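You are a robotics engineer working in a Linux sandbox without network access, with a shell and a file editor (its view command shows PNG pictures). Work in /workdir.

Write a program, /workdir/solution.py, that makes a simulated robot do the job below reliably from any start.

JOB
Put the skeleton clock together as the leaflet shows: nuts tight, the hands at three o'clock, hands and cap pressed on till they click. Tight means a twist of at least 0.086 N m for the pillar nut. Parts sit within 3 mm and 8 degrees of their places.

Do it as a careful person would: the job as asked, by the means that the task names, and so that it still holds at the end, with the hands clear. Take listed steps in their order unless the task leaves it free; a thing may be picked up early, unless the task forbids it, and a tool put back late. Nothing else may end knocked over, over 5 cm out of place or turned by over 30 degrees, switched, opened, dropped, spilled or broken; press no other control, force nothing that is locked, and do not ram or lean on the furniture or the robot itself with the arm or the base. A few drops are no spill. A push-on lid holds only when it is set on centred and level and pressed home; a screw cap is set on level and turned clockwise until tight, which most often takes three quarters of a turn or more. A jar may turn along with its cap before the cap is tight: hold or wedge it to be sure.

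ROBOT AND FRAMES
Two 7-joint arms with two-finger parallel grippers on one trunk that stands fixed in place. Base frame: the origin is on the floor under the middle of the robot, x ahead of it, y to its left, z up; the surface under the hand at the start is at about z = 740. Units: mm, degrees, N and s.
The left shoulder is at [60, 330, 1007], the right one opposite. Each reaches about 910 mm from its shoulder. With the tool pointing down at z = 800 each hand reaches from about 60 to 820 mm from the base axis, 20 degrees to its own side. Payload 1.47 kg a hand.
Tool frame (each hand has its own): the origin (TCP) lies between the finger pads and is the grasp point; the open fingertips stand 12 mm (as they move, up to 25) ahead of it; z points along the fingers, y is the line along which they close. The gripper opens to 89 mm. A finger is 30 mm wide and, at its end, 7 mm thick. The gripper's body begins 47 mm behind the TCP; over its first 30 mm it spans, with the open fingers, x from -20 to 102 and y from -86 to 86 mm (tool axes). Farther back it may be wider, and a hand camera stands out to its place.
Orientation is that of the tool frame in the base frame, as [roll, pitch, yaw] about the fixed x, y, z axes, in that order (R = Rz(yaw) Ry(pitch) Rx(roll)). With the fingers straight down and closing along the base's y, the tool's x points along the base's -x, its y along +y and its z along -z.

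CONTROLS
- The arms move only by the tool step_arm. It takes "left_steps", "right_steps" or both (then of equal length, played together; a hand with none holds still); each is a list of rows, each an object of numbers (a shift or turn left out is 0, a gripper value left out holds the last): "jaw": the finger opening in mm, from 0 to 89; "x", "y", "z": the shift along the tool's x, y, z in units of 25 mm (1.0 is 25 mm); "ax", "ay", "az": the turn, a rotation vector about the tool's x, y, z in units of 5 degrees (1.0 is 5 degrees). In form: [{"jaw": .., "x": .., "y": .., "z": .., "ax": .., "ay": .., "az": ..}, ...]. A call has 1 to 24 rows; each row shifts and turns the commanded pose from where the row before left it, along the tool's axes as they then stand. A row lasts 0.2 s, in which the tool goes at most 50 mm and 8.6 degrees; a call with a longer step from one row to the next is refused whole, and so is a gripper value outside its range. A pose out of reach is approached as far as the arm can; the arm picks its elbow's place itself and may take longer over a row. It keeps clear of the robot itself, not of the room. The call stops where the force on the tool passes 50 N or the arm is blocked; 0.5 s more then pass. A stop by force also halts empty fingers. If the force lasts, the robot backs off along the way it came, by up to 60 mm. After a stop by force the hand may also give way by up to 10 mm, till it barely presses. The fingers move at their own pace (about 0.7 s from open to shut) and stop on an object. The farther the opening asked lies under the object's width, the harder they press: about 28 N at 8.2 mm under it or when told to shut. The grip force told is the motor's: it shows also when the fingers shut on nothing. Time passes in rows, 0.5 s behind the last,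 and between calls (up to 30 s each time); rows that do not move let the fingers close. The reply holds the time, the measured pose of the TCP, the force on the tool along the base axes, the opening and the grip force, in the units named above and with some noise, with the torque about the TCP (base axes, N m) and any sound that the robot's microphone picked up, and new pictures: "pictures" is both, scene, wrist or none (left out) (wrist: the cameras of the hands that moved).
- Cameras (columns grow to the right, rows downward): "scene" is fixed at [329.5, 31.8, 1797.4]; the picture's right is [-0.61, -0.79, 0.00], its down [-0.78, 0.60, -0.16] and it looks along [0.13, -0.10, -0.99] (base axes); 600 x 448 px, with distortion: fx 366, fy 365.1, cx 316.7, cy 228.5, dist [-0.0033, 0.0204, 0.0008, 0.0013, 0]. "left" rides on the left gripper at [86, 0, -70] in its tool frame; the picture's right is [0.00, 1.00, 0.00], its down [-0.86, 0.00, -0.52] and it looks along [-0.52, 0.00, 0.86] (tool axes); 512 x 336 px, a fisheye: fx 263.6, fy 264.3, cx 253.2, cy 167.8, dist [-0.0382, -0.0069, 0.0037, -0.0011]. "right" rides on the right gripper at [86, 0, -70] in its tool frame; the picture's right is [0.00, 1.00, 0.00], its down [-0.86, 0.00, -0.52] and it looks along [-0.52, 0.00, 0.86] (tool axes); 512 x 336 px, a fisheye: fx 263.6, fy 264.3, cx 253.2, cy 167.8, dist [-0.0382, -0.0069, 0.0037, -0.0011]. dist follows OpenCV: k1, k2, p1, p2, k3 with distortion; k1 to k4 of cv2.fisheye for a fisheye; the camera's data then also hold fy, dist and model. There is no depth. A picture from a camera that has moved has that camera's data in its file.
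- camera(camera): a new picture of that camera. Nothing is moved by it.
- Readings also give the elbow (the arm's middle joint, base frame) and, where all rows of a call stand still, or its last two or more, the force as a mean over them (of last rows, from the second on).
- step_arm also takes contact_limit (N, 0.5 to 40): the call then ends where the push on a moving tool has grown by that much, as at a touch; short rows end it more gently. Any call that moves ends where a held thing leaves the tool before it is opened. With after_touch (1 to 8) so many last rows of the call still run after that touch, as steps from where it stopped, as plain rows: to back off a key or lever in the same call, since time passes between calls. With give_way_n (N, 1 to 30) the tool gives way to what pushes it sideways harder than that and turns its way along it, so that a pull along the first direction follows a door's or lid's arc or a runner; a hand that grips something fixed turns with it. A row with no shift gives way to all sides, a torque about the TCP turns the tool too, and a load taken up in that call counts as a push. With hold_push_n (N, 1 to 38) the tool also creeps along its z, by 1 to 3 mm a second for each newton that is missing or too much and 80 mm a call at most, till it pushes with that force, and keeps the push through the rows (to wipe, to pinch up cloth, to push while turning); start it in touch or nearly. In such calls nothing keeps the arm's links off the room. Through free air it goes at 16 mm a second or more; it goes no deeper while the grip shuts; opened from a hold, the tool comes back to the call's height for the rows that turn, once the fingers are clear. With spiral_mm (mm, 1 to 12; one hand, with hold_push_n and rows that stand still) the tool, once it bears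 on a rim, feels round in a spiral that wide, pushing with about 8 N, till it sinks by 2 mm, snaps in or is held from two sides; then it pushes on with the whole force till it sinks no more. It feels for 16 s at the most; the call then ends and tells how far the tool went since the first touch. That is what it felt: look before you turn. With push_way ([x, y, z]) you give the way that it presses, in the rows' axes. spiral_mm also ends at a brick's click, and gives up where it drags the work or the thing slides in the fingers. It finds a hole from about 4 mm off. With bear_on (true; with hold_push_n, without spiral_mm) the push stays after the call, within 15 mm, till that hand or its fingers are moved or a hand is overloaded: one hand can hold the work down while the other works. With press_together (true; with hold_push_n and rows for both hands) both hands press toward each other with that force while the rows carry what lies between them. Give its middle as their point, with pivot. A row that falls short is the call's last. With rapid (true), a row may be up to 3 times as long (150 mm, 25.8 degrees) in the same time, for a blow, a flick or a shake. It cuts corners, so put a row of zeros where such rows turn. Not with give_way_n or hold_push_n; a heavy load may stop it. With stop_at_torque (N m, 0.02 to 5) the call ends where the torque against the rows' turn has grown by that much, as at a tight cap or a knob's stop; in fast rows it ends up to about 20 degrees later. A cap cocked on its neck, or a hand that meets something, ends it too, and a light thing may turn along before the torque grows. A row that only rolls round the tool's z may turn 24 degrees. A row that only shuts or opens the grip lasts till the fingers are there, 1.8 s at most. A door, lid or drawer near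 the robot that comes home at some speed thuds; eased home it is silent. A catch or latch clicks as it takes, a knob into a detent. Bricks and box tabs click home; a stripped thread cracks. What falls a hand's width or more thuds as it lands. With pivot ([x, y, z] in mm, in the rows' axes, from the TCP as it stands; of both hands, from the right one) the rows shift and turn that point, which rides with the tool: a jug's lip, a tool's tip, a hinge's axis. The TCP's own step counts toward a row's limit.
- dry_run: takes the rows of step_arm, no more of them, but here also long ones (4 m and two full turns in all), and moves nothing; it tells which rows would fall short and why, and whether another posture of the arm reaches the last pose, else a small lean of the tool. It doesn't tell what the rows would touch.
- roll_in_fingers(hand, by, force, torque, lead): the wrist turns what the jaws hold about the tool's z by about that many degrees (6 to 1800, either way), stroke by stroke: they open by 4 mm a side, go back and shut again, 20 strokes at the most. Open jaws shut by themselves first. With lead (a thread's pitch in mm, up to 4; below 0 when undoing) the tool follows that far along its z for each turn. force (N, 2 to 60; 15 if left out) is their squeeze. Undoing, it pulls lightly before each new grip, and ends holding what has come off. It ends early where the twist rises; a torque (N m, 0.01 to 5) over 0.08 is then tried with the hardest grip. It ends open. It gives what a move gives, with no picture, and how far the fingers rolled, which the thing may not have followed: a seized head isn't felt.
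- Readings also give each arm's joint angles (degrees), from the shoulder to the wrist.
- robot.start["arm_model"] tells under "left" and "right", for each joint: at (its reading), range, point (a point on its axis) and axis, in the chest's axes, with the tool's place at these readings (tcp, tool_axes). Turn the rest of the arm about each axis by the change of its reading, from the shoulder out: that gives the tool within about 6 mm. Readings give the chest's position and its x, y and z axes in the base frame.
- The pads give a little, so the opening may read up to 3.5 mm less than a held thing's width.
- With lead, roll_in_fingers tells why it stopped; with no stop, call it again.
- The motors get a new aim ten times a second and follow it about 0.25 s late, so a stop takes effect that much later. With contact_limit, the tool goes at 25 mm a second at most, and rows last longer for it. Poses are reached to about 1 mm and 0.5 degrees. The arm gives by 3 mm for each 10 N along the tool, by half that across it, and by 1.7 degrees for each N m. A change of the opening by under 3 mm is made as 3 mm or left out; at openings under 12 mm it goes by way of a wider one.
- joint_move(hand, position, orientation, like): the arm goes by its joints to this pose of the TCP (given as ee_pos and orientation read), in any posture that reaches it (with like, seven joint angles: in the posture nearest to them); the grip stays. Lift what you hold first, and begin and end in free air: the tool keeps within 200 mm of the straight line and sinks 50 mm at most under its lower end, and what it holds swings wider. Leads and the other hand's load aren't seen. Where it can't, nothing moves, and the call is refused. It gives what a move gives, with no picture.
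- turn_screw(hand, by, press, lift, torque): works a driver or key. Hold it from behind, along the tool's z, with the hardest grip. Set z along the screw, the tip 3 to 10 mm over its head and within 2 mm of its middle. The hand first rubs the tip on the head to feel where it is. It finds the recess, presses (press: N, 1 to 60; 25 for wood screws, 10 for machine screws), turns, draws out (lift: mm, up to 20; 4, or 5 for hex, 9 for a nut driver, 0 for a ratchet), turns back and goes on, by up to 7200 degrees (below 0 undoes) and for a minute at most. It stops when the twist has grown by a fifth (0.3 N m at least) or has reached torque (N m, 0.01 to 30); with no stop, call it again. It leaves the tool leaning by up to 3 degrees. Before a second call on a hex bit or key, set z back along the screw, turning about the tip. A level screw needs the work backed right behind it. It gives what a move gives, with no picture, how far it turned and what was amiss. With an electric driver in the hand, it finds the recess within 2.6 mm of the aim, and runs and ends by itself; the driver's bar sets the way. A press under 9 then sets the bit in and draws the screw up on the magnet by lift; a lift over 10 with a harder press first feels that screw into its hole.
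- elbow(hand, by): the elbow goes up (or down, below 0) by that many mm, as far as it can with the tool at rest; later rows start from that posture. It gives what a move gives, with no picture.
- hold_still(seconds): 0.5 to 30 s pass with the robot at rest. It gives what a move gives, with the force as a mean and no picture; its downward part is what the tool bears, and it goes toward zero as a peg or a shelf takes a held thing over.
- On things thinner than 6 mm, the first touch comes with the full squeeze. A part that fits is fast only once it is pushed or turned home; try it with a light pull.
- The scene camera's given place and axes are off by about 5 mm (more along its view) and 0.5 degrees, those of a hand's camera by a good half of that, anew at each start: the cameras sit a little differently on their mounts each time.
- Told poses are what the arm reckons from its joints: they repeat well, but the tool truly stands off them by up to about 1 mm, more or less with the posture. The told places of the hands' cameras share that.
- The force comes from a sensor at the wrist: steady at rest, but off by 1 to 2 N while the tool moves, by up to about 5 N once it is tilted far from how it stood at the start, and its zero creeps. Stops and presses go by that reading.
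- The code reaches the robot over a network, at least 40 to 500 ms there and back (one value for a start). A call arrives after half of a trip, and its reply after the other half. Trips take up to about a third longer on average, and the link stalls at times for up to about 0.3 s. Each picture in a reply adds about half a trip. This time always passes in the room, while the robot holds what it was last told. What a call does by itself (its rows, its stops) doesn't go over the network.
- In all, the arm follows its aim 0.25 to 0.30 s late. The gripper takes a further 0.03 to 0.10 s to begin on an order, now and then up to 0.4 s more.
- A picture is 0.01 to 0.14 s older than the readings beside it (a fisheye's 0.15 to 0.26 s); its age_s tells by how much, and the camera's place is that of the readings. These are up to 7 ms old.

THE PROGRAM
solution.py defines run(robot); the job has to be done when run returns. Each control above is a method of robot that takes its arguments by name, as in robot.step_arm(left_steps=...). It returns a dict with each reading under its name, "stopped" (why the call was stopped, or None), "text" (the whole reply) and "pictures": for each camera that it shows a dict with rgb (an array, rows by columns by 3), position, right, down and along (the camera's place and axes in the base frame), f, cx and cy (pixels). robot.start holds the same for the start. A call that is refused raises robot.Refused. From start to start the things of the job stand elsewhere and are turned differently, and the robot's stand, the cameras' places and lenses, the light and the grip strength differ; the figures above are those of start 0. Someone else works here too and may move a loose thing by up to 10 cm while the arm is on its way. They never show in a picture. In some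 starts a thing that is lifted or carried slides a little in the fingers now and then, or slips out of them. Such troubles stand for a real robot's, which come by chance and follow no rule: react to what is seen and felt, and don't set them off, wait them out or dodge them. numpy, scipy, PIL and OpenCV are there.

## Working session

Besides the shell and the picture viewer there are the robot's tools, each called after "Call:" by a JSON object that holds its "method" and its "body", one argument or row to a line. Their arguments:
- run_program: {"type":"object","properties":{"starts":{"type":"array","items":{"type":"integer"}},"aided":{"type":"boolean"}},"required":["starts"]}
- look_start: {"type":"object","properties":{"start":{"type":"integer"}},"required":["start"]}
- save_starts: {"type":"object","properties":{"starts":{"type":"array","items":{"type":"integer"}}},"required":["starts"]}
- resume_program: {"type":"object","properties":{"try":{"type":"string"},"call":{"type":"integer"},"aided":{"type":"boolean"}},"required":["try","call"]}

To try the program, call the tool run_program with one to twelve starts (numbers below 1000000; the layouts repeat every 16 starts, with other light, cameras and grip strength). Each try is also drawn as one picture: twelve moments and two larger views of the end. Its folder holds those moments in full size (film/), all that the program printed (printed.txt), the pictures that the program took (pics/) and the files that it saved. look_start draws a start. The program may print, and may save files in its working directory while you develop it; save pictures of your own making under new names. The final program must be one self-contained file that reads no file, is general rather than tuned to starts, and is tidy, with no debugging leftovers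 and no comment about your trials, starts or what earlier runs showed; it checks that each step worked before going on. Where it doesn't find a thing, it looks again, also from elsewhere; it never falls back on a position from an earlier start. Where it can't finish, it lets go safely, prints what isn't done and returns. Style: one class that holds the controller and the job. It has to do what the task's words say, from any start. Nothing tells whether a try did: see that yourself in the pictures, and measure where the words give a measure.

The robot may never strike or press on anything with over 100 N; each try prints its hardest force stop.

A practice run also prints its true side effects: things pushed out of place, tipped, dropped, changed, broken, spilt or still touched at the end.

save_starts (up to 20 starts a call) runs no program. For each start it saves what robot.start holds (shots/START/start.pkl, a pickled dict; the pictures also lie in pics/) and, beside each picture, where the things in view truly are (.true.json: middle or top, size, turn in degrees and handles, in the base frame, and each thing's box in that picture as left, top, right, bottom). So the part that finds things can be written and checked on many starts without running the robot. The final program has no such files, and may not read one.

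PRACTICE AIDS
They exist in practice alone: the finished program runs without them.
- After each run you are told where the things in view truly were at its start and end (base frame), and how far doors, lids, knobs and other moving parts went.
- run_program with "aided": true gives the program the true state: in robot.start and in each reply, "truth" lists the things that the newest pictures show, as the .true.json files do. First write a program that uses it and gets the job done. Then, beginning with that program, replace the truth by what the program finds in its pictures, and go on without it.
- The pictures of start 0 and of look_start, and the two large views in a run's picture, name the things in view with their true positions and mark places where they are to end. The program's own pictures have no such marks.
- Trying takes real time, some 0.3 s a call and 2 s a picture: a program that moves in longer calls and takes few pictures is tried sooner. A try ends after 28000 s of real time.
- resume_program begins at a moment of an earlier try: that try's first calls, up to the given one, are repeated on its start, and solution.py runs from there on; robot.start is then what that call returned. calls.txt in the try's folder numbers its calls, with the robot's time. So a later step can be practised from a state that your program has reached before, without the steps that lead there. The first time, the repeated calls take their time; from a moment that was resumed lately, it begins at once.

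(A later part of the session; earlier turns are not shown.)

```bash
cd /workdir && cat src/a_geom.py src/b_arm.py src/c_shapes.py
```

```text
import contextlib
import functools
import itertools
import math
from types import SimpleNamespace as Record

import cv2
import numpy as np
from scipy.spatial import cKDTree
from scipy.spatial.transform import Rotation

X, Y, Z = np.eye(3)


# ---------------------------------------------------------------- frames (4 x 4, mm)

def frame(at=(0, 0, 0), axes=np.eye(3)):
    pose = np.eye(4)
    pose[:3, :3], pose[:3, 3] = axes, at
    return pose


def shift(x=0., y=0., z=0.):
    return frame((x, y, z))


def turn(axis, degrees):
    return frame(axes=cv2.Rodrigues(np.asarray(axis, float) * math.radians(degrees))[0])


def inverse(pose):
    return frame(-pose[:3, 3] @ pose[:3, :3], pose[:3, :3].T)


def carry(pose, points):
    return np.asarray(points, float) @ pose[:3, :3].T + pose[:3, 3]


def rotvec(axes):
    return Rotation.from_matrix(axes).as_rotvec()


def nudged(pose, twist):
    """The pose shifted, and turned about its own origin, along the outer axes."""
    return frame(pose[:3, 3] + twist[:3], cv2.Rodrigues(np.array(twist[3:], float))[0] @ pose[:3, :3])


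def twist_between(start, pose):
    return np.r_[pose[:3, 3] - start[:3, 3], rotvec(pose[:3, :3] @ start[:3, :3].T)]


def gap(one, other):
    """Distance in mm and angle in degrees between two poses."""
    cosine = (np.trace(one[:3, :3].T @ other[:3, :3]) - 1) / 2
    return np.linalg.norm(one[:3, 3] - other[:3, 3]), math.degrees(math.acos(np.clip(cosine, -1, 1)))


def unit(vector):
    return vector / (np.linalg.norm(vector, axis=-1, keepdims=True) + 1e-12)


def heading(vector):
    return math.degrees(math.atan2(vector[1], vector[0]))


def tilt_of(pose):
    return math.degrees(math.acos(np.clip(pose[2, 2], -1, 1)))


def upright(pose):
    """The pose, stood up by the shortest turn."""
    return nudged(pose, np.r_[0, 0, 0, unit(np.cross(pose[:3, 2], Z)) * math.radians(tilt_of(pose))])


def wrap(degrees):
    return (degrees + 180) % 360 - 180


def polar(radius, degrees):
    return radius * math.cos(math.radians(degrees)), radius * math.sin(math.radians(degrees))


# ---------------------------------------------------------------- arms and hands

SIDE = {'left': 1, 'right': -1}
SHOULDER = {hand: np.array([60., 330. * side, 1007.]) for hand, side in SIDE.items()}
ARM_LENGTH, WRIST_BACK, WRIST_ASIDE = 649., 247., 76.
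HOME_JOINTS = [0., -45., 0., 148., 0., 77., 0.]
ROLL_LIMIT = 150.
BERTH, BERTH_RADIUS = np.array([340., 330.]), 200.          # where the idle left hand waits, and the room it needs
TRUNK_FRONT = 225.          # the wrist stays ahead of this
CAMERA_AT, CAMERA_PITCH = np.array([86., 0., -70.]), 31.2
WIDE_OPEN = 89.

# Boxes round the hand's rigid body in the tool frame: low corner, high corner.
HAND_BODY = np.array([[[-26, -52, -75], [38, 52, -47]],        # palm
                      [[-62, -52, -150], [40, 52, -75]],       # drive
                      [[70, -19, -104], [113, 19, -57]],       # camera
                      [[35, -12, -132], [85, 12, -90]],        # its bracket
                      [[-46, -46, -205], [46, 46, -150]],      # flange
                      [[-62, -62, -300], [62, 62, -205]]], float)


def downward(at, yaw, lean=(0., 0., 0.)):
    """A tool pose: fingers down, camera toward the heading `yaw`, then leant by a rotation vector."""
    cos, sin = polar(1, yaw)
    return nudged(frame(at, [[cos, sin, 0], [sin, -cos, 0], [0, 0, -1]]), np.r_[0, 0, 0, lean])


def bearing(hand, tool):
    return heading(tool[:3, 3] - WRIST_BACK * tool[:3, 2] - SHOULDER[hand])


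def coordinates(hand, tool):
    """Place, lean and yaw of a tool pose, the yaw counted so that it never wraps within the wrist's range."""
    lean = unit(np.cross(-Z, tool[:3, 2])) * math.acos(np.clip(-tool[2, 2], -1, 1))
    yaw, ahead = heading(nudged(tool, np.r_[0, 0, 0, -lean])[:, 0]), bearing(hand, tool)
    return np.r_[tool[:3, 3], lean, ahead + wrap(yaw - ahead)]


def roll_of(hand, tool):
    return coordinates(hand, tool)[6] - bearing(hand, tool)


def spare_reach(hand, tool):
    """By how many mm the arm could go further at this pose, or at each of a stack of poses."""
    tcp, along = tool[..., :3, 3], tool[..., :3, 2]
    wrist = tcp - WRIST_BACK * along
    back = SHOULDER[hand] - wrist
    stretch = np.hypot((back * along).sum(-1), np.linalg.norm(np.cross(back, along), axis=-1) - WRIST_ASIDE)
    apart = [np.linalg.norm(point[..., :2] - BERTH * (1, -SIDE[hand]), axis=-1) for point in (tcp, wrist)]
    return np.min([ARM_LENGTH - stretch, stretch - 150, np.min(apart, 0) - BERTH_RADIUS, wrist[..., 0] - TRUNK_FRONT], 0)


def reachable(hand, tool, spare=6.):
    return spare_reach(hand, tool) > spare and abs(roll_of(hand, tool)) < ROLL_LIMIT


def drawn_in(hand, tool, spare=10.):
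    """The pose, brought level toward the shoulder until it is in reach."""
    inward = unit((SHOULDER[hand] - tool[:3, 3]) * (1, 1, 0))
    for _ in range(100):
        if spare_reach(hand, tool) > spare or np.linalg.norm((SHOULDER[hand] - tool[:3, 3])[:2]) < 450:
            break
        tool = shift(*2 * inward) @ tool
    return tool


def between(hand, start, goal, step=45., swing=8., descent=14.):
    """Poses from start (left out) to goal, at most `step` mm, `swing` degrees and `descent` mm downward apart."""
    first, last = coordinates(hand, start), coordinates(hand, goal)
    change = last - first
    angle = math.hypot(math.degrees(np.linalg.norm(change[3:6])), change[6])
    count = math.ceil(max(1, np.linalg.norm(change[:3]) / step, angle / swing, -change[2] / descent))
    return [downward(c[:3], c[6], c[3:6]) for c in first + np.outer(np.arange(1, count + 1) / count, change)]


def filled_in(start, poses):
    """The poses, with more put in wherever two lie farther apart than one row may go."""
    for pose in poses:
        count = math.ceil(max(1, *np.divide(gap(start, pose), (48, 8.4))))
        yield from (nudged(start, twist_between(start, pose) * index / count) for index in range(1, count))
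        yield pose
        start = pose


def rows_through(start, poses):
    rows = []
    for pose in poses:
        step = inverse(start) @ pose
        values = np.r_[step[:3, 3] / 25, np.degrees(rotvec(step[:3, :3])) / 5]
        rows.append(dict(zip(('x', 'y', 'z', 'ax', 'ay', 'az'), values.tolist())))
        start = pose
    return rows


def tip_at(jaw):
    """How far the fingertips stand ahead of the TCP at this opening."""
    return math.sqrt(55 ** 2 - (jaw / 2 - 9) ** 2) - 30.6


@functools.lru_cache(64)
def hand_boxes(jaw):
    """Boxes round the fingers at this opening, then those round the hand's body."""
    tip, pad = tip_at(jaw), jaw / 2
    finger = np.array([[[-15.5, pad, tip - 13], [15.5, pad + 7.5, tip]],
                       [[-16, pad, tip - 38], [16, pad + 12, tip - 13]],
                       [[-20, pad - 1, tip - 55], [20, pad + 20, tip - 38]],
                       [[-20, 7, -50], [20, pad + 36, tip - 46]]])
    return np.concatenate([finger, np.sort(finger * (1, -1, 1), axis=1), HAND_BODY])


def corners(boxes):
    return np.stack([np.c_[boxes[:, i, 0], boxes[:, j, 1], boxes[:, k, 2]]
                     for i in (0, 1) for j in (0, 1) for k in (0, 1)], 1).reshape(-1, 3)


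def box_distance(boxes, points):
    """Least distance from the points to the boxes; below zero if one lies inside."""
    if not len(points):
        return np.inf
    excess = np.abs(points[:, None] - boxes.mean(1)) - (boxes[:, 1] - boxes[:, 0]) / 2
    return (np.linalg.norm(np.maximum(excess, 0), axis=2) + np.minimum(excess.max(2), 0)).min()


def behind_boxes(boxes, points, eye):
    """Which points are hidden from the eye by one of the boxes."""
    times = (boxes[None] - points[:, None, None]) / (eye - points + 1e-9)[:, None, None]
    enter, leave = times.min(2).max(2), times.max(2).min(2)
    return ((enter < leave) & (leave > .005) & (enter < 1)).any(1)


# ---------------------------------------------------------------- shapes

def disc(radius, low, high, at=(0, 0), hole=0., edges='top foot side'):
    """An upright cylinder or ring; `edges` names those that show in pictures."""
    return Record(start=at, end=at, radii=(radius, radius), low=low, high=high, hole=hole, edges=edges)


def bar(start, end, radius, low, high, end_radius=None, edges='top foot'):
    """A flat bar with upright flanks and square ends, `radius` being half its width."""
    return Record(start=start, end=end, radii=(radius, end_radius or radius), low=low, high=high, hole=0.,
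                  edges=edges)


def ring_of(radius, spacing):
    """Evenly spread directions round a circle, and the arc that each stands for."""
    count = max(8, round(2 * math.pi * radius / spacing))
    angles = (np.arange(count) + .5) * 2 * math.pi / count
    return np.c_[np.cos(angles), np.sin(angles), np.zeros(count)], 2 * math.pi * radius / count


def spread(low, high, spacing):
    count = max(1, round((high - low) / spacing))
    return low + (np.arange(count) + .5) * (high - low) / count, (high - low) / count


def flanks(solid, spacing):
    """The solid's ground plan as pieces: points, outward normals, length per point, whether it is the hole."""
    start, end = np.r_[solid.start, 0.], np.r_[solid.end, 0.]
    if np.array_equal(start, end):
        for radius, sign in ((solid.radii[0], 1), (solid.hole, -1)):
            if radius:
                outward, each = ring_of(radius, spacing)
                yield start + radius * outward, sign * outward, each, sign < 0
        return
    near, far = np.outer(solid.radii, np.cross(Z, unit(end - start)))
    ring = [start - near, end - far, end + far, start + near]
    for first, last in zip(ring, ring[1:] + ring[:1]):
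        along, each = spread(0, np.linalg.norm(last - first), spacing)
        way = unit(last - first)
        yield first + np.outer(along, way), np.tile(np.cross(way, Z), (len(along), 1)), each, False


def shape_of(solids, spacing=2.5, tumbles=True):
    """Samples a union of solids: `rims` and `sides` for finding it in pictures, `cloud` for keeping clear.

    A shape that tumbles also gets the rims that show only from the side or from below."""
    shape = Record(**{key: np.array([getattr(solid, key) for solid in solids], float)
                      for key in ('start', 'end', 'radii', 'low', 'high', 'hole')})
    shape.axis, shape.length = unit(shape.end - shape.start), np.linalg.norm(shape.end - shape.start, axis=1)
    rims, sides, cloud = [], [np.zeros((0, 5))], []
    for solid in solids:
        for points, normals, each, inner in flanks(solid, spacing):
            for name, height, up in (('top', solid.high, 1), ('foot', solid.low, -1)):
                plain = name in solid.edges or (inner and up > 0)
                if solid.edges and (plain or tumbles):
                    rims.append(np.c_[points + height * Z, normals, np.tile((up, each, plain), (len(points), 1))])
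        if 'side' in solid.edges and solid.high - solid.low > 4:
            heights, each = spread(solid.low, solid.high, spacing)
            sides.append([(*solid.start, height, solid.radii[0], each) for height in heights])
        heights = np.linspace(solid.low, solid.high, 2 + int((solid.high - solid.low) / 9))
        cloud += [points + height * Z for points, *_ in flanks(solid, 4) for height in heights]
    rims, cloud = np.vstack(rims), np.vstack(cloud)
    beside = rims[:, :3] + .4 * rims[:, 3:6] - .3 * rims[:, 6:7] * Z
    above = rims[:, :3] + .4 * rims[:, 6:7] * Z + .1 * rims[:, 3:6]
    shape.rims = rims[(distance_to(shape, beside) > 0) & (distance_to(shape, above) > 0)]
    shape.solids, shape.sides, shape.cloud = solids, np.vstack(sides), cloud
    shape.middle = (cloud.min(0) + cloud.max(0)) / 2
    shape.extent = np.linalg.norm(cloud - shape.middle, axis=1).max()
    return shape


def joined(shape, other, at):
    """One shape out of two, the other one standing at the given place."""
    moved = [Record(**{**vars(solid), 'start': np.add(solid.start, at[:2]), 'end': np.add(solid.end, at[:2]),
                       'low': solid.low + at[2], 'high': solid.high + at[2]}) for solid in other.solids]
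    return shape_of(shape.solids + moved, 4, False)


def off_wall(shape, points):
    """Per point and solid: how far the point lies, in plan, outside the solid's outer wall."""
    offset = points - shape.start
    along = (offset * shape.axis).sum(-1)
    across = np.linalg.norm(offset - along[..., None] * shape.axis, axis=-1)
    share = np.clip(along / (shape.length + 1e-9), 0, 1)
    across -= shape.radii[:, 0] + share * (shape.radii[:, 1] - shape.radii[:, 0])
    return np.where(shape.length > 0, np.maximum(across, np.maximum(-along, along - shape.length)), across)


def off_plan(shape, points):
    plan = points[:, None, :2]
    in_hole = np.where(shape.hole > 0, shape.hole - np.linalg.norm(plan - shape.start, axis=-1), -np.inf)
    return np.maximum(off_wall(shape, plan), in_hole)


def distance_to(shape, points):
    """Distance from each point to the shape; below zero inside."""
    plan, level = off_plan(shape, points), np.maximum(shape.low - points[:, 2:], points[:, 2:] - shape.high)
    return (np.hypot(np.maximum(plan, 0), np.maximum(level, 0)) + np.minimum(np.maximum(plan, level), 0)).min(1)


def behind_shape(shape, points, eye, margin=-.25):
    """Which points the shape, grown by the margin, hides from the eye (all in the shape's frame)."""
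    ray = eye - points + 1e-9
    times = [(height - points[:, 2:]) / ray[:, 2:] for height in (shape.low - margin, shape.high + margin)]
    enter, leave = np.maximum(np.minimum(*times), 0), np.minimum(np.maximum(*times), 1)
    origin, way = points[:, None, :2], ray[:, None, :2]
    nearest = (((shape.start + shape.end) / 2 - origin) * way).sum(-1) / (way * way).sum(-1)
    outside = off_wall(shape, origin + way * np.clip(nearest, enter, leave)[..., None])
    farthest = np.maximum(*(np.linalg.norm(origin + way * time[..., None] - shape.start, axis=-1)
                            for time in (enter, leave)))
    return ((enter < leave) & (outside < margin) & (farthest > shape.hole - margin)).any(1)


def outline(shape, eyes):
    """The shape's edges from each of the eyes (in its frame): points, tangents, and lengths that are 0 if hidden."""
    rims, sides, eyes = shape.rims, shape.sides, eyes[:, None]
    sight = eyes - rims[:, :3]
    flank, face = (sight * rims[:, 3:6]).sum(2) > 0, sight[..., 2] * rims[:, 6] > 0
    facing = (flank | face) & ((rims[:, 8] > 0) | (unit(sight)[..., 2] < .5))
    sight = (eyes - sides[:, :3]) * (1, 1, 0)
    cosine = np.minimum(sides[:, 3:4] / (np.linalg.norm(sight, axis=2, keepdims=True) + 1e-9), 1)
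    toward, across = cosine * unit(sight), np.sqrt(1 - cosine ** 2) * unit(sight)[..., [1, 0, 2]] * (-1, 1, 0)
    points = np.hstack([rims[:, :3] + 0 * eyes] + [sides[:, :3] + sides[:, 3:4] * (toward + s * across) for s in (1, -1)])
    tangents = np.vstack([np.cross(Z, rims[:, 3:6]), np.tile(Z, (2 * len(sides), 1))])
    lengths = np.hstack([rims[:, 7] * facing] + [sides[:, 4] * (cosine[..., 0] < 1)] * 2)
    shown = lengths > 0
    lengths[shown] *= ~behind_shape(shape, points[shown], np.broadcast_to(eyes, points.shape)[shown])
    return points, tangents, lengths
```

```bash
cd /workdir && cat src/d_kit.py src/e_vision.py
```

```text
# ---------------------------------------------------------------- the kit
# Clock frame: origin on the table under the centre pin, x to three o'clock, y to twelve, z up.
# A part's frame lies at the foot of its bore and is parallel to the clock's once the part is fitted.

TABLE = 740.
BORE = 2.1
PINS = {'barrel': (0, -36.4), 'copper': (31.35, 12.1), 'escape': (17.1, 37.55), 'anchor': (-13.15, 40.4)}
PILLARS = [(0, 66.6), (56.5, -28.2), (-56.5, -28.2)]
DIAL_POSTS = [polar(72.6, angle) for angle in (15, -75, 165)]
PLATE_PIN = (-24.4, -12.3)
PEGS = [(53, 0)] + [(x, side * y) for x, y in ((103, 48.5), (38, 57.5), (-18.5, 36)) for side in (1, -1)]
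FLOOR, PIN_TOP, STUD_TOP, POST_TOP, CENTRE_TOP = 19.1, 59.8, 73., 88., 115.


def clock_back():
    solids = [bar(polar(-92.4, angle), polar(92.4, angle), 38.3, 0, 14.8, edges='top') for angle in range(0, 180, 45)]
    solids += [disc(82.4, 14.8, FLOOR - 1, edges='top')]
    solids += [disc(2.1, FLOOR, PIN_TOP - 1, at, edges='side') for at in PINS.values()]
    solids += [disc(2.3, FLOOR, CENTRE_TOP - 1, edges='side')]
    for at in PILLARS:
        solids += [disc(5.5, FLOOR, 59.4, at, edges='top side'), disc(2.6, 60, STUD_TOP, at, edges='side')]
    for at in DIAL_POSTS:
        solids += [disc(5, FLOOR, 79.4, at, edges='top side'), disc(1.9, 80, POST_TOP, at, edges='side')]
    return shape_of(solids, 4, False)


def tube(low, high, radius=6.):
    return disc(radius, low, high, hole=BORE, edges='top side')


def wheel(radius, inner, top, *pinion, height=39.):
    spokes = disc(.7 * inner, top - 2, top, hole=.7 * inner - .1, edges='')
    return shape_of([tube(0, height), disc(radius, top - 2, top, hole=inner, edges='top'), spokes, *pinion])


def pointer(direction, length, spade_at, spade):
    return shape_of([disc(6.7, 0, 8.6, hole=BORE),
                     bar((0, 0), polar(length, direction), 1.9, 0, 1.5, end_radius=.75, edges='top'),
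                     disc(spade, 0, 1.5, polar(spade_at, direction), edges='top')])


def front_plate():
    solids = [disc(11.3, 0, 3.9, hole=BORE, edges='top'), disc(2.1, 3.9, 16.5, PLATE_PIN, edges='side')]
    for at in PILLARS:
        solids += [bar(np.multiply(at, .16), np.multiply(at, .84), 7.65, 0, 3.9, edges='top'),
                   disc(11, 0, 3.9, at, hole=BORE, edges='top')]
    for name, at in PINS.items():
        root = (0, at[1]) if name in ('escape', 'anchor') else np.multiply(at, .3)
        solids += [bar(root, at, 7.6, 0, 3.9, edges='top'), disc(7.6, 0, 3.9, at, edges='top')]
    return shape_of(solids, 3, False)


def peg_board():
    return shape_of([bar((-133, 0), (133, 0), 80.15, 0, 8, edges='top')]
                    + [disc(2.1, 8, 19, at, edges='top side') for at in PEGS], 6, False)


def rack():
    rails = [bar((-155, y), (155, y), 5, 0, 12, edges='top') for y in (36, -36)]
    return shape_of(rails + [bar((x, -31), (x, 31), 7, 0, 12, edges='top') for x in (143, 89, -88)], 6, False)


CLOCK, PEG_BOARD, RACK = clock_back(), peg_board(), rack()
LEAFLET = shape_of([bar((0, 0), (305, 0), 215, -40, 0, edges='top')], 8, False)
LEAFLET_SLOPE = 61.
SHAPES = {
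    'spring barrel': shape_of([tube(13, 39), disc(21.3, 3, 13, edges='top side'), disc(26.6, 0, 3, edges='top')]),
    'great wheel': wheel(24, 20.3, 17.9, disc(8.4, 0, 5, hole=BORE, edges='side')),
    'copper wheel': wheel(20, 16.3, 23, disc(7.4, 14.5, 21, hole=BORE, edges='side')),
    'escape wheel': wheel(15.6, 11.7, 27.9, disc(7.2, 19, 26, hole=BORE, edges='side')),
    'blued anchor': shape_of([disc(6, 0, 39, hole=BORE), disc(7.5, 26.2, 28.4, hole=5.9, edges='top')]
                             + [bar(polar(4.8, way), polar(19.9, way), 2.4, 26.2, 28.4, edges='top') for way in (47, -55)]),
    'front plate': front_plate(),
    'pillar nut': shape_of([disc(10, 0, 11, hole=BORE)]),
    'small wheel': shape_of([tube(1.5, 13.5), disc(15.7, 0, 1.5, edges='top')]),
    'hour wheel': wheel(19, 15, 6, height=24.8),
    'enamel dial': shape_of([disc(85.5, 0, 7.6, hole=54.9, edges=''), disc(83.7, 7.6, 8.2, hole=54.9, edges='top')]
                            + [disc(1.9, 8, 8.7, at, edges='top') for at in DIAL_POSTS], 5, False),
    'hour hand': pointer(0, 48, 34.2, 5.2),
    'minute hand': pointer(90, 74.5, 52, 3.9),
    'centre cap': shape_of([disc(6.7, 0, 8, hole=BORE, edges='foot side'), disc(5.6, 8, 12.1, edges='top side')], 2),
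}
HUB = shape_of([disc(6.7, 0, 8.6, hole=BORE)])
NUT = 'pillar nut'
HANDS = {'hour hand': 0, 'minute hand': 90}          # where each points at three o'clock
KEYED = ('blued anchor', 'front plate', 'enamel dial', *HANDS)
PUSHED = (*HANDS, 'centre cap')
LEVELS = {'clock': FLOOR, 'great wheel': 37, 'front plate': 64, 'enamel dial': 88}
LARGE = ('enamel dial', 'front plate')
SMALL = [name for name in SHAPES if name not in LARGE]


def step_of(name, at, height, pin_top, proud=0.):
    """A step of the leaflet: the part's seat, how far its pin stands above it, how far it stays above it unforced."""
    return Record(name=name, seat=shift(*at, height), entry=pin_top - height, proud=proud)


STEPS = [step_of('spring barrel', PINS['barrel'], FLOOR, PIN_TOP),
         step_of('great wheel', (0, 0), FLOOR, CENTRE_TOP),
         step_of('copper wheel', PINS['copper'], FLOOR, PIN_TOP),
         step_of('escape wheel', PINS['escape'], FLOOR, PIN_TOP),
         step_of('blued anchor', PINS['anchor'], FLOOR, PIN_TOP),
         step_of('front plate', (0, 0), 60, CENTRE_TOP),
         *(step_of(NUT, at, 64, STUD_TOP, 4.5) for at in PILLARS),
         step_of('small wheel', PLATE_PIN, 64, 77),
         step_of('hour wheel', (0, 0), 64, CENTRE_TOP),
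         step_of('enamel dial', (0, 0), 80, POST_TOP),
         step_of('hour hand', (0, 0), 89.5, CENTRE_TOP, 1.5),
         step_of('minute hand', (0, 0), 99, CENTRE_TOP, 1.5),
         step_of('centre cap', (0, 0), 108, CENTRE_TOP, 1.)]


# ---------------------------------------------------------------- pictures

LOG_GAIN, LOG_FLOOR = 1.9, 58.
SPANS, WIDE_SPANS = (3, 2, 1.4, 1, 1), (6, 4, 3, 2, 1.4, 1)          # pixels, round by round
LOOSE = np.r_[30, 30, 30, .5, .5, .5]          # spreads of a pose, mm and radians
STANDING = np.r_[30, 30, .2, .002, .002, .5]
TIPPED = np.r_[10, 10, 5, .3, .3, .3]
RESTING = np.r_[3, 3, .1, .02, .02, .1]
ROLLED = np.r_[3, 3, .6, .02, .02, .1]
LEANING = np.r_[2, 2, .2, .002, .002, .01]
ON_PIN = np.r_[.7, .7, 2, .01, .01, .3]
IN_HAND = np.r_[.9, .7, .4, .01, .03, .025]
VIEW_SLACK = np.r_[.5, .5, .5, .001, .001, .001]
ARM_NOISE = np.r_[.2, .2, .2, .001, .001, .001]
MOUNT_NOISE = np.r_[3, 3, 3, .01, .01, .01]


def middle_of(thing):
    return carry(thing.pose, thing.shape.middle)


def contrast_of(rgb):
    """The picture in logarithms, so that an edge counts the same in shade and in glare."""
    return LOG_GAIN * np.log(cv2.GaussianBlur(rgb.astype(np.float32), (0, 0), .6) + LOG_FLOOR)


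def view_from(picture, tool, jaw, mount):
    """A picture with its lens and pose; `mount` corrects the camera's told place."""
    axes = np.c_[picture['right'], picture['down'], picture['along']]
    told = frame(picture['position'], Rotation.from_matrix(axes).as_matrix())
    return Record(image=contrast_of(picture['rgb']), told=told,
                  pose=told @ mount, tool=tool, jaw=jaw, lens=picture['dist'],
                  focus=np.array([picture['f'], picture['fy']]), centre=np.array([picture['cx'], picture['cy']]))


def project(view, points):
    local = (points - view.pose[:3, 3]) @ view.pose[:3, :3]
    radius = np.hypot(local[..., 0], local[..., 1]) + 1e-9
    angle = np.minimum(np.arctan2(radius, local[..., 2]), 1.4)
    bent = angle * np.polyval(np.r_[view.lens[::-1], 1], angle ** 2)
    return view.centre + view.focus * local[..., :2] * (bent / radius)[..., None]


def in_sight(view, points, others=(), margin=.1):
    """Which points lie in the picture, hidden neither by the camera's own hand nor by the other things."""
    pixels, size, eye = project(view, points), np.array(view.image.shape[1::-1]), view.pose[:3, 3]
    seen = ((pixels > 4) & (pixels < size - 5)).all(1) & (np.linalg.norm(pixels - view.centre, axis=1) < 250)
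    into, boxes = inverse(view.tool), hand_boxes(view.jaw)[:9] + np.array([[-1, 0, -1], [1, 0, .5]])
    seen[seen] = ~behind_boxes(boxes, carry(into, points[seen]), carry(into, eye))
    rays = unit(points - eye)
    for other in others:
        aside = np.linalg.norm(np.cross(rays, middle_of(other) - eye), axis=1)
        near, into = seen & (aside < other.shape.extent + margin), inverse(other.pose)
        if near.any():
            seen[near] = ~behind_shape(other.shape, carry(into, points[near]), carry(into, eye), margin)
    return seen


def expected_edges(view, shape, pose, others=()):
    """The shape's edges that the view should show: points, pixels, normals in the picture, lengths in pixels."""
    eye = view.pose[:3, 3]
    (points,), tangents, (lengths,) = outline(shape, carry(inverse(pose), [eye]))
    points, tangents = carry(pose, points), tangents @ pose[:3, :3].T
    seen = lengths > 0
    seen[seen] = in_sight(view, points[seen], others)
    points, tangents, lengths = points[seen], tangents[seen], lengths[seen]
    pixels = project(view, points)
    along = (project(view, points + .1 * tangents) - pixels) * 10
    return points, pixels, unit(along)[:, ::-1] * (-1, 1), lengths * np.linalg.norm(along, axis=1)


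def nearest_edges(view, pixels, normals, span):
    """Per sample: the offset along its normal to the likeliest edge within a few spans, and a trust from 0 to 1."""
    steps = np.arange(-int(5 * span + 2), int(5 * span + 2) + 1) / 2
    lines = pixels[:, None] + normals[:, None] * steps[:, None]
    aside = normals[:, None, ::-1] * (-1.2, 1.2)
    strips = [cv2.remap(view.image, (lines + k * aside).astype(np.float32), None, cv2.INTER_LINEAR) for k in (-1, 0, 1)]
    profile = sum(strips) / 3
    slope = np.linalg.norm(profile[:, 2:] - profile[:, :-2], axis=2)
    cross = np.linalg.norm(strips[2] - strips[0], axis=2)[:, 1:-1] / 2.4
    before, here, after, steps = slope[:, :-2], slope[:, 1:-1], slope[:, 2:], steps[2:-2]
    merit = (here >= before) * (here > after) * np.minimum(here, .6) * np.exp(-(steps / span) ** 2 / 2)
    best = np.arange(len(pixels)), merit.argmax(1)
    bend = np.minimum(before[best] - 2 * here[best] + after[best], -1e-6)
    offset = steps[best[1]] + np.clip((before[best] - after[best]) / bend / 4, -.25, .25)
    strength = np.maximum(here[best] - .7 * cross[:, 1:-1][best], 0) * (merit[best] > 0)
    return offset, strength ** 2 / (strength ** 2 + .1 ** 2) / (1 + (offset / span / 1.3) ** 2) ** 2


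def edge_equations(view, shape, pose, span, others):
    """Normal equations for a nudge of the pose toward one view's edges, and the edge length found and expected."""
    points, pixels, normals, lengths = expected_edges(view, shape, pose, others)
    if len(points) < 4:
        return np.zeros((6, 6)), np.zeros(6), 0., 0.
    offset, trust = nearest_edges(view, pixels, normals, span)
    moves = np.stack([((project(view, points + .1 * axis) - pixels) * normals).sum(1) * 10 for axis in (X, Y, Z)], 1)
    moves = np.c_[moves, np.cross(points - pose[:3, 3], moves)]
    weight = trust * np.minimum(lengths / 5, 1) / (.3 + .3 * span) ** 2
    matrix, vector = moves.T @ (moves * weight[:, None]), moves.T @ (offset * weight)
    slack = np.eye(6) + matrix * ARM_NOISE ** 2
    return np.linalg.solve(slack, matrix), np.linalg.solve(slack, vector), trust @ lengths, lengths.sum()


def fit(shape, guess, views, spread, others=(), spans=SPANS, axes=np.eye(3), start=None):
    """Refines a pose on the views' edges. `spread` tells how far off the guess may be, along the given axes.

    The result holds the pose, the edge length expected in pixels and the share of it that was found."""
    axes = np.kron(np.eye(2), axes)
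    prior, pose = axes @ np.diag(1 / spread ** 2) @ axes.T, guess if start is None else start
    for span in spans:
        matrix, vector, found, length = np.zeros((6, 6)), np.zeros(6), 0., 0.
        for view in views:
            terms = edge_equations(view, shape, pose, span, others)
            matrix, vector, found, length = matrix + terms[0], vector + terms[1], found + terms[2], length + terms[3]
        pose = nudged(pose, np.linalg.solve(matrix + prior, vector - prior @ twist_between(guess, pose)))
    return Record(pose=pose, length=length, share=found / (length + 1e-9),
                  doubt=np.sqrt(np.diag(np.linalg.inv(matrix + prior))))


def calibrate(things, views, mount, spans):
    """Fits a camera's mount together with the poses of standing things; sets the views' poses."""
    poses, count = [thing.pose for thing in things], 6 * len(things)
    prior = np.diag(1 / np.r_[np.tile(STANDING * (1, 1, 3, 1, 1, 1), len(things)), MOUNT_NOISE] ** 2)
    for span in spans:
        moved = [twist_between(thing.pose, pose) for thing, pose in zip(things, poses)]
        matrix, vector = prior.copy(), -prior @ np.concatenate(moved + [twist_between(np.eye(4), mount)])
        for view in views:
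            view.pose = view.told @ mount
            for index, (thing, pose) in enumerate(zip(things, poses)):
                sight = pose[:3, 3] - view.pose[:3, 3]
                if np.linalg.norm(sight) < 360:
                    ride = np.block([[np.eye(3), np.cross(sight, np.eye(3))], [np.zeros((3, 3)), np.eye(3)]])
                    both = np.c_[np.eye(6, count, 6 * index), -ride @ np.kron(np.eye(2), view.told[:3, :3])]
                    own_matrix, own_vector, *_ = edge_equations(view, thing.shape, pose, span, ())
                    matrix, vector = matrix + both.T @ own_matrix @ both, vector + both.T @ own_vector
        *changes, last = np.linalg.solve(matrix, vector).reshape(-1, 6)
        poses, mount = [nudged(pose, change) for pose, change in zip(poses, changes)], nudged(mount, last)
    for view in views:
        view.pose = view.told @ mount
    return poses, mount
```

```bash
cd /workdir && cat src/f_search.py
```

```text
# ---------------------------------------------------------------- searching

EDGE_WAYS = 8
TILTS = (14, 28, 43, 57, 73, 90, 107, 123, 137, 155, 180)
TRACE, CHANCE, FAINT, PLAIN, SURE = .24, .3, .34, .42, .56          # shares of a thing's edges that are found


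def merit_of(result):
    return (result.share - CHANCE) * math.sqrt(result.length)


def chart(view, centre, half, pitch, others=()):
    """The view redrawn from above on the level plane through `centre`; rows run along x, columns along y."""
    x, y = (np.arange(-round(size / pitch), round(size / pitch) + 1) * pitch for size in half)
    grid = centre + x[:, None, None] * X + y[:, None] * Y
    coarse = cv2.resize(grid, None, fx=.25, fy=.25)
    seen = in_sight(view, coarse.reshape(-1, 3), others).reshape(coarse.shape[:2]).astype(np.float32)
    source = cv2.GaussianBlur(view.image, (0, 0), pitch / 2.5) if pitch > 1.5 else view.image
    return Record(image=cv2.remap(source, project(view, grid).astype(np.float32), None, cv2.INTER_LINEAR),
                  seen=cv2.resize(seen, grid.shape[1::-1]) > .9, eye=view.pose[:3, 3], grid=grid, pitch=pitch)


def overview(views, centre, half, pitch, others=()):
    """One chart blended from many views, each counting most right under its camera."""
    if not views:
        raise RuntimeError('the place could not be looked at')
    total, weights = 0., 0.
    for view in views:
        part = chart(view, centre, half, pitch, others)
        weight = part.seen * cv2.blur(part.seen * 1., (9, 9)) ** 4 * (np.linalg.norm(part.grid - part.eye, axis=2) / 200) ** -20
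        total, weights = total + part.image * weight[..., None], weights + weight
    return Record(image=(total / (weights[..., None] + 1e-30)).astype(np.float32), seen=weights > 0,
                  eye=centre + 1e5 * Z, grid=part.grid, pitch=pitch)


def slopes(image):
    return [cv2.Sobel(image, -1, 1 - axis, axis) / 8 for axis in (1, 0)]


def evidence(sheet):
    """Per direction of its normal: how much likelier than chance an edge runs through each cell of the chart."""
    along_x, along_y = slopes(sheet.image)
    steep = np.array([np.linalg.norm(cos * along_x + sin * along_y, axis=2)
                      for cos, sin in (polar(1, 180 * k / EDGE_WAYS) for k in range(EDGE_WAYS))])
    strength = np.maximum(steep - .7 * np.roll(steep, EDGE_WAYS // 2, 0), 0) ** 2
    return ((strength / (strength + .1 ** 2) - CHANCE) * sheet.seen).astype(np.float32)


def sweep(shape, poses, sheets, reach, count, lifts=(0,), apart=7, keyed=True):
    """Slides each pose over the charts by up to `reach` cells, also lifted; gives the likeliest few."""
    size = np.multiply(reach, 2) + 1
    scores, totals = np.zeros((len(poses), len(lifts), *size), np.float32), np.ones(len(poses))
    for sheet in sheets:
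        if not hasattr(sheet, 'evidence'):
            sheet.evidence = evidence(sheet)
        corner, eye = sheet.grid[0, 0], sheet.eye
        sight = carry(poses[0], shape.middle) - eye
        offsets = np.rint(np.outer(lifts, sight[:2] / -sight[2]) / sheet.pitch).clip(-8, 8).astype(int)
        least = offsets.min(0)
        windows = np.lib.stride_tricks.sliding_window_view(sheet.evidence, size + offsets.max(0) - least, (1, 2))
        points, tangents, lengths = outline(shape, np.einsum('nji,nj->ni', poses[:, :3, :3], eye - poses[:, :3, 3]))
        rays = points @ poses[:, :3, :3].transpose(0, 2, 1) + poses[:, None, :3, 3] - eye
        tangents = tangents @ poses[:, :3, :3].transpose(0, 2, 1)
        tangents = tangents - rays * tangents[..., 2:] / rays[..., 2:]
        cells = (eye - corner + rays * (corner[2] - eye[2]) / rays[..., 2:])[..., :2] / sheet.pitch
        cells = np.rint(cells).astype(int) - reach + least
        ways = np.rint(np.arctan2(-tangents[..., 0], tangents[..., 1]) / math.pi * EDGE_WAYS).astype(int) % EDGE_WAYS
        lengths = lengths * np.linalg.norm(tangents, axis=2) * ((cells >= 0) & (cells < windows.shape[1:3])).all(2)
        for score, way, cell, length in zip(scores, ways, cells, lengths.astype(np.float32)):
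            used = length > 0
            found = np.tensordot(length[used], windows[way[used], cell[used, 0], cell[used, 1]], 1)
            score += [found[i:i + size[0], j:j + size[1]] for i, j in offsets - least]
        totals += lengths.sum(1)
    best = scores.reshape(len(poses), -1).max(1) / np.sqrt(totals)
    guesses, left = [], best.copy()
    while len(guesses) < count and left.max() > -np.inf:
        index = left.argmax()
        cosines = (poses[:, :3, :3] * poses[index, :3, :3]).sum(1)
        left[(cosines.min(1) if keyed else cosines[:, 2]) > polar(1, apart)[0]] = -np.inf
        lift, *cell = np.unravel_index(scores[index].argmax(), scores[index].shape)
        guesses.append(Record(pose=shift(*(np.subtract(cell, reach) * sheets[0].pitch), lifts[lift]) @ poses[index],
                              score=best[index]))
    return guesses


def views_of(views, point, count, others=()):
    """The nearest views that show the point."""
    around = point + np.array([[0, 0, 0], [15, 0, 0], [-15, 0, 0], [0, 15, 0], [0, -15, 0]])
    shown = [view for view in views if in_sight(view, around, others).sum() > 3]
    return sorted(shown, key=lambda view: np.linalg.norm(view.pose[:3, 3] - point))[:count]


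def rest_on(things, shape, pose):
    """The pose, lowered or raised a little until the shape rests on the table or on one of the things."""
    points = carry(pose, shape.cloud)
    ground = np.full(len(points), TABLE)
    for thing in things:
        apart = np.linalg.norm((middle_of(thing) - points.mean(0))[:2])
        if tilt_of(thing.pose) < 12 and apart < thing.shape.extent + shape.extent:
            tops, broad = thing.shape.high + thing.pose[2, 3], thing.shape.radii[:, 0] > 3
            under = (off_plan(thing.shape, carry(inverse(thing.pose), points)) < -1) & broad & (tops < points[:, 2:] + 6)
            ground = np.maximum(ground, (under * tops).max(1))
    return shift(z=(ground - points[:, 2]).max()) @ pose


def thing_of(name, shape, pose):
    return Record(name=name, shape=shape, pose=pose, share=1., length=0.)


def find_large(name, shape, height, yaws, sheet, views, others, spread=STANDING, count=4):
    """The best fit of a large flat thing anywhere on the overview, which then no longer shows it."""
    centre = sheet.grid.mean((0, 1)) * (1, 1, 0) + height * Z
    poses = np.array([shift(*centre) @ turn(Z, yaw) @ shift(*shape.middle * (-1, -1, 0)) for yaw in yaws])
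    reach = np.array(sheet.seen.shape) // 2 - int(shape.extent * .9 / sheet.pitch)
    fits = [fit(shape, guess.pose, views_of(views, carry(guess.pose, shape.middle), 5), spread, others, WIDE_SPANS)
            for guess in sweep(shape, poses, [sheet], reach, count)]
    best = max(fits, key=merit_of)
    best.name, best.shape = name, shape
    covered = off_plan(shape, carry(inverse(best.pose), sheet.grid.reshape(-1, 3))).min(1) < 5
    covered = covered.reshape(sheet.seen.shape)
    sheet.seen, sheet.evidence = sheet.seen & ~covered, sheet.evidence * ~covered
    return best


def turned_clock(clock, views, others):
    """The clock's pose, out of the eight that its outline allows."""
    views = views_of(views, clock.pose[:3, 3], 5)
    return max((fit(clock.shape, clock.pose @ turn(Z, yaw), views, STANDING, others, (4, 3, 2, 1.4))
                for yaw in range(0, 360, 45)), key=merit_of).pose


def turned_dial(pose, views):
    """The dial's pose, turned to where its three holes show as dark dots."""
    yaws = np.arange(0, 360, .5)
    dots = np.array([carry(pose @ turn(Z, yaw), [(*at, 8.2) for at in DIAL_POSTS]) for yaw in yaws]).reshape(-1, 3)
    samples = dots[:, None] + np.vstack([np.zeros(3), 4.5 * ring_of(4.5, 3)[0]]) @ pose[:3, :3].T
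    depths, counts = np.zeros(len(dots)), np.zeros(len(dots))
    for view in views:
        levels = cv2.remap(view.image, project(view, samples).astype(np.float32), None, cv2.INTER_LINEAR).mean(2)
        seen = in_sight(view, dots)
        depths, counts = depths + seen * (levels[:, 1:].min(1) - levels[:, 0]), counts + seen
    return pose @ turn(Z, yaws[(depths / (counts + .01)).reshape(-1, 3).sum(1).argmax()])


def paleness(image):
    colours = np.exp(image / LOG_GAIN) - LOG_FLOOR
    return colours.min(-1) / (colours.max(-1) + 25)


def find_leaflet(views):
    """The leaflet, as the sloping band that is palest against what lies before and beside it."""
    ys, slope, best = np.arange(-600, 601, 5), turn(Y, -LEAFLET_SLOPE), (-np.inf,)
    across = np.r_[-np.ones(8) / 16, np.ones(87) / 87, -np.ones(8) / 16]
    for x in range(600, 1050, 5):
        points = np.vstack([[(x - 5, y, TABLE) for y in ys],
                            carry(shift(x, 0, TABLE) @ slope, [(up, y, 0) for up in (3, 8, 30, 60, 90) for y in ys])])
        total, count = np.zeros(len(points)), 1e-3
        for view in views:
            if -60 < x - view.pose[0, 3] < 270:
                seen = in_sight(view, points)
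                image = cv2.remap(view.image, project(view, points[None]).astype(np.float32), None, cv2.INTER_LINEAR)
                total, count = total + np.where(seen, paleness(image[0]), 0), count + seen
        before, *bands = np.reshape(total / count, (-1, len(ys)))
        scores = (np.convolve(np.mean(bands, 0), across, 'same')
                  + np.convolve(np.mean(bands[:2], 0) - before, np.maximum(across, 0), 'same'))
        best = max(best, (scores.max(), x, ys[scores.argmax()]))
    guess = shift(*best[1:], TABLE) @ slope
    result = fit(LEAFLET, guess, views_of(views, guess[:3, 3], 8), np.r_[5, 6, .2, .002, .002, .04], (), WIDE_SPANS)
    return thing_of('leaflet', LEAFLET, result.pose)


def busy_spots(views, centre, half, things):
    """Places on the level through `centre` where edges of several directions meet, the busiest first."""
    sheet = overview(views, centre, half, 2, things)
    clear = cv2.erode(sheet.seen.astype(np.uint8), np.ones((5, 5)))[..., None]
    along_x, along_y = (slope * clear for slope in slopes(sheet.image))
    xx, yy, xy = (cv2.GaussianBlur((a * b).sum(2), (0, 0), 3)
                  for a, b in ((along_x, along_x), (along_y, along_y), (along_x, along_y)))
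    busy = np.sqrt(np.maximum((xx + yy) / 2 - np.hypot((xx - yy) / 2, xy), 0))
    peaks = (busy == cv2.dilate(busy, np.ones((9, 9)))) & (busy > .05)
    return list(sheet.grid[peaks][np.argsort(-busy[peaks])])


def change_between(before, after, centre, half):
    """A chart of how much two views from one place differ, apart from shading and slight shifts."""
    old, new = (chart(view, centre, half, 2) for view in (before, after))
    seen = cv2.erode((old.seen & new.seen).astype(np.float32), np.ones((7, 7)))[..., None]
    shading = cv2.blur((new.image - old.image) * seen, (35, 35)) / (cv2.blur(seen, (35, 35))[..., None] + 1e-3)
    image, box = new.image - shading, np.ones((3, 3))
    excess = np.maximum(image - cv2.dilate(old.image, box), cv2.erode(old.image, box) - image).clip(0)
    return Record(grid=new.grid, amount=cv2.GaussianBlur(np.linalg.norm(excess * seen, axis=2), (0, 0), 3))


def changed_spots(earlier, later, centre, half):
    """Places on the level through `centre` where pairs of views differ, each with how much they do."""
    changes = [change_between(before, after, centre, half) for before, after in zip(earlier, later)]
    amount = np.max([change.amount for change in changes], 0)
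    peaks = (amount == cv2.dilate(amount, np.ones((21, 21)))) & (amount > max(.01, .15 * amount.max()))
    return list(zip(changes[0].grid[peaks], amount[peaks]))


def attitudes(name, tipped):
    """The ways in which a small part may stand, or else lie, each centred near the middle of its bore."""
    shape = SHAPES[name]
    headings = np.linspace(0, 360, int(np.clip(1.5 * shape.extent, 16, 60)), endpoint=False)
    if not tipped:
        ways = [(yaw, 0, 0) for yaw in (headings if name in KEYED else [0])]
    elif name in HANDS:
        ways = [(yaw, tilt, spin - HANDS[name]) for yaw in headings for tilt in (30, 60, 90, 120, 180) for spin in (90, -90)]
    else:
        tilts = {'centre cap': (30, 90, 180), NUT: TILTS[:6]}.get(name, TILTS)
        ways = [(yaw, tilt, spin) for yaw in headings[::1 + (name in KEYED)] for tilt in tilts
                for spin in (range(0, 360, 45) if name in KEYED else [0])]
    poses = np.tile(np.eye(4), (len(ways), 1, 1))
    poses[:, :3, :3] = Rotation.from_euler('ZYZ', ways, degrees=True).as_matrix()
    poses[:, :3, 3] = -poses[:, :3, :3] @ (shape.middle * (.4, .4, 1))
    return poses


def share_of(shape, pose, views, others):
    """The share of the shape's edges that the views show, each view being allowed a little slack."""
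    singles = [fit(shape, pose, [view], VIEW_SLACK, others, (1.4, 1)) for view in views]
    return sum(single.share * single.length for single in singles) / (sum(single.length for single in singles) + 1e-9)


def turned_over(nut):
    """The other pose that a nut may have, since its two faces look alike."""
    return nut.pose @ shift(z=nut.shape.high.max()) @ turn(X, 180)


def settle(name, guess, views, others, tipped):
    """Fits a loose part. Its share drops for what is unlikely: lying, standing on its head, resting on nothing."""
    shape = SHAPES[name]
    result = fit(shape, guess, views, TIPPED if tipped else STANDING, others)
    pose = result.pose
    if tipped and tilt_of(pose) < 9 and name in SMALL:
        return settle(name, rest_on(others, shape, upright(pose)), views, others, False)
    sunk = TABLE - carry(pose, shape.cloud)[:, 2].min()
    if tipped and sunk > 1.2:
        pose = fit(shape, shift(z=sunk - .8) @ pose, views, RESTING, others, (2, 1.4, 1)).pose
    share = share_of(shape, pose, views, others)
    if name in HANDS:
        at_rest = not tipped or abs(tilt_of(pose) - 90) < 3 or tilt_of(pose) > 165
        share = min(share, share_of(HUB, pose, views, others) + (.05 if at_rest else -.08))
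    share -= .03 * max(abs(rest_on(others, shape, pose)[2, 3] - pose[2, 3]) - 3, 0)
    share -= .03 * (tilt_of(pose) > 9) + .05 * (tilt_of(pose) > 150)
    return Record(name=name, shape=shape, pose=pose, share=share, length=result.length)


def laid_down(pointer, views, others):
    """A clock hand as it shows best: as found, or else resting face up, face down or on either side."""
    shape, way = pointer.shape, HANDS[pointer.name]
    hub, blade = carry(pointer.pose, [(0, 0, .75), (*polar(40, way), .75)])
    ground, options = carry(pointer.pose, shape.cloud)[:, 2].min(), [pointer.pose]
    for roll, dip in ((0, 0), (90, 3), (-90, 3), (180, math.degrees(7.1 / (shape.length.max() - 6.7)))):
        pose = shift(*hub[:2]) @ turn(Z, heading(blade - hub)) @ turn(Y, dip) @ turn(X, roll) @ turn(Z, -way)
        pose = rest_on(others, shape, shift(z=ground - carry(pose, shape.cloud)[:, 2].min()) @ pose)
        options.append(fit(shape, pose, views, ROLLED if roll else STANDING, others).pose)
    return max(options, key=lambda pose: share_of(shape, pose, views, others))


def settle_large(part, views, others):
    """Fits the plate or the dial near where it is thought to be, and rests it on what lies under it."""
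    views = views_of(views, middle_of(part), 5)
    result = fit(part.shape, part.pose, views, LOOSE, others, WIDE_SPANS)
    pose = upright(result.pose) if tilt_of(result.pose) < 2.5 else result.pose
    if part.name == 'enamel dial':
        pose = turned_dial(pose, views)
    rested = rest_on(others, part.shape, pose)
    pose = rested if gap(rested, pose)[0] < 4 else pose
    return Record(name=part.name, shape=part.shape, pose=pose, share=result.share, length=result.length)


def guesses_at(spot, names, views, others, tipped, count):
    """Rough poses of the named parts near the spot, standing or else tipped."""
    views, guesses = views_of(views, spot, 4, others), []
    sheets = [chart(view, spot, (100, 100), 1.25, others) for view in views]
    ground = max(rest_on(others, HUB, shift(*spot))[2, 3], spot[2] - 10)
    for name in names if views else ():
        shape, poses = SHAPES[name], attitudes(name, tipped)
        poses[:, :2, 3] += spot[:2]
        poses[:, 2, 3] = ground - (poses[:, 2, :3] @ shape.cloud.T).min(1)
        lifts = (0, 4, 8) if ground < TABLE + 4 else (4, 0, -4, -8)
        for guess in sweep(shape, poses, sheets, (15, 15), count, lifts, 15, name in KEYED):
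            guesses.append(Record(name=name, score=guess.score, views=views,
                                  pose=guess.pose if tipped else rest_on(others, shape, guess.pose)))
    return guesses


def identify(names, spots, views, others, tipped):
    """Fits of the named parts from their likeliest rough poses at the spots."""
    guesses = [guess for spot in spots for guess in guesses_at(spot, names, views, others, tipped, 5 if tipped else 1)]
    tried = {name: [] for name in names}
    for guess in sorted(guesses, key=lambda guess: -guess.score):
        earlier = tried[guess.name]
        if len(earlier) < (12 if tipped else 7) and not any(np.less(gap(guess.pose, pose), (3, 10)).all() for pose in earlier):
            earlier.append(guess.pose)
            yield settle(guess.name, guess.pose, guess.views, others, tipped)


def overlap(one, other, margin):
    """The share of one thing that lies within the other, grown by the margin."""
    return (distance_to(other.shape, carry(inverse(other.pose) @ one.pose, one.shape.cloud)) < margin).mean()


def clash(part, other):
    """Whether the part would take up the same room as the other thing."""
    if other.name == 'leaflet':
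        _, aside, ahead = carry(inverse(other.pose), middle_of(part))
        return abs(aside) < 235 and ahead < 4
    if other.name == 'clock':
        return overlap(part, other, -.8) > .1
    return other.name in SMALL and max(overlap(part, other, 1.5), overlap(other, part, 1.5)) > .2


def covers(thing, spot, margin):
    return np.linalg.norm(carry(thing.pose, thing.shape.cloud)[:, :2] - spot[:2], axis=1).min() < margin


def search(names, spots, views, others, barred, faint, earlier=None):
    """Those of the named parts that are found at the spots; `barred` holds finds that have proved false.

    Only a clearly better fit counts in the place of one of these. An earlier find is put to the test against all other ways of standing and lying."""
    wanted, found = list(names), []
    fits = [settle(earlier.name, earlier.pose, views, others, tilt_of(earlier.pose) > 9)] if earlier else []
    for tipped in (False, True):
        fits += identify(sorted(set(wanted)), spots, views, others + found, tipped)
        for result in sorted(fits, key=merit_of, reverse=True):
            good = result.share > faint if tipped else not earlier and (result.share > SURE or merit_of(result) > 6)
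            rivals = found + others + [false for false in barred
                                       if false.name == result.name and result.share < false.share + .1]
            if good and result.name in wanted and not any(clash(result, rival) for rival in rivals):
                found.append(result)
                wanted.remove(result.name)
        spots = [spot for spot in spots if wanted and not any(covers(part, spot, 9) for part in found)]
    return found
```

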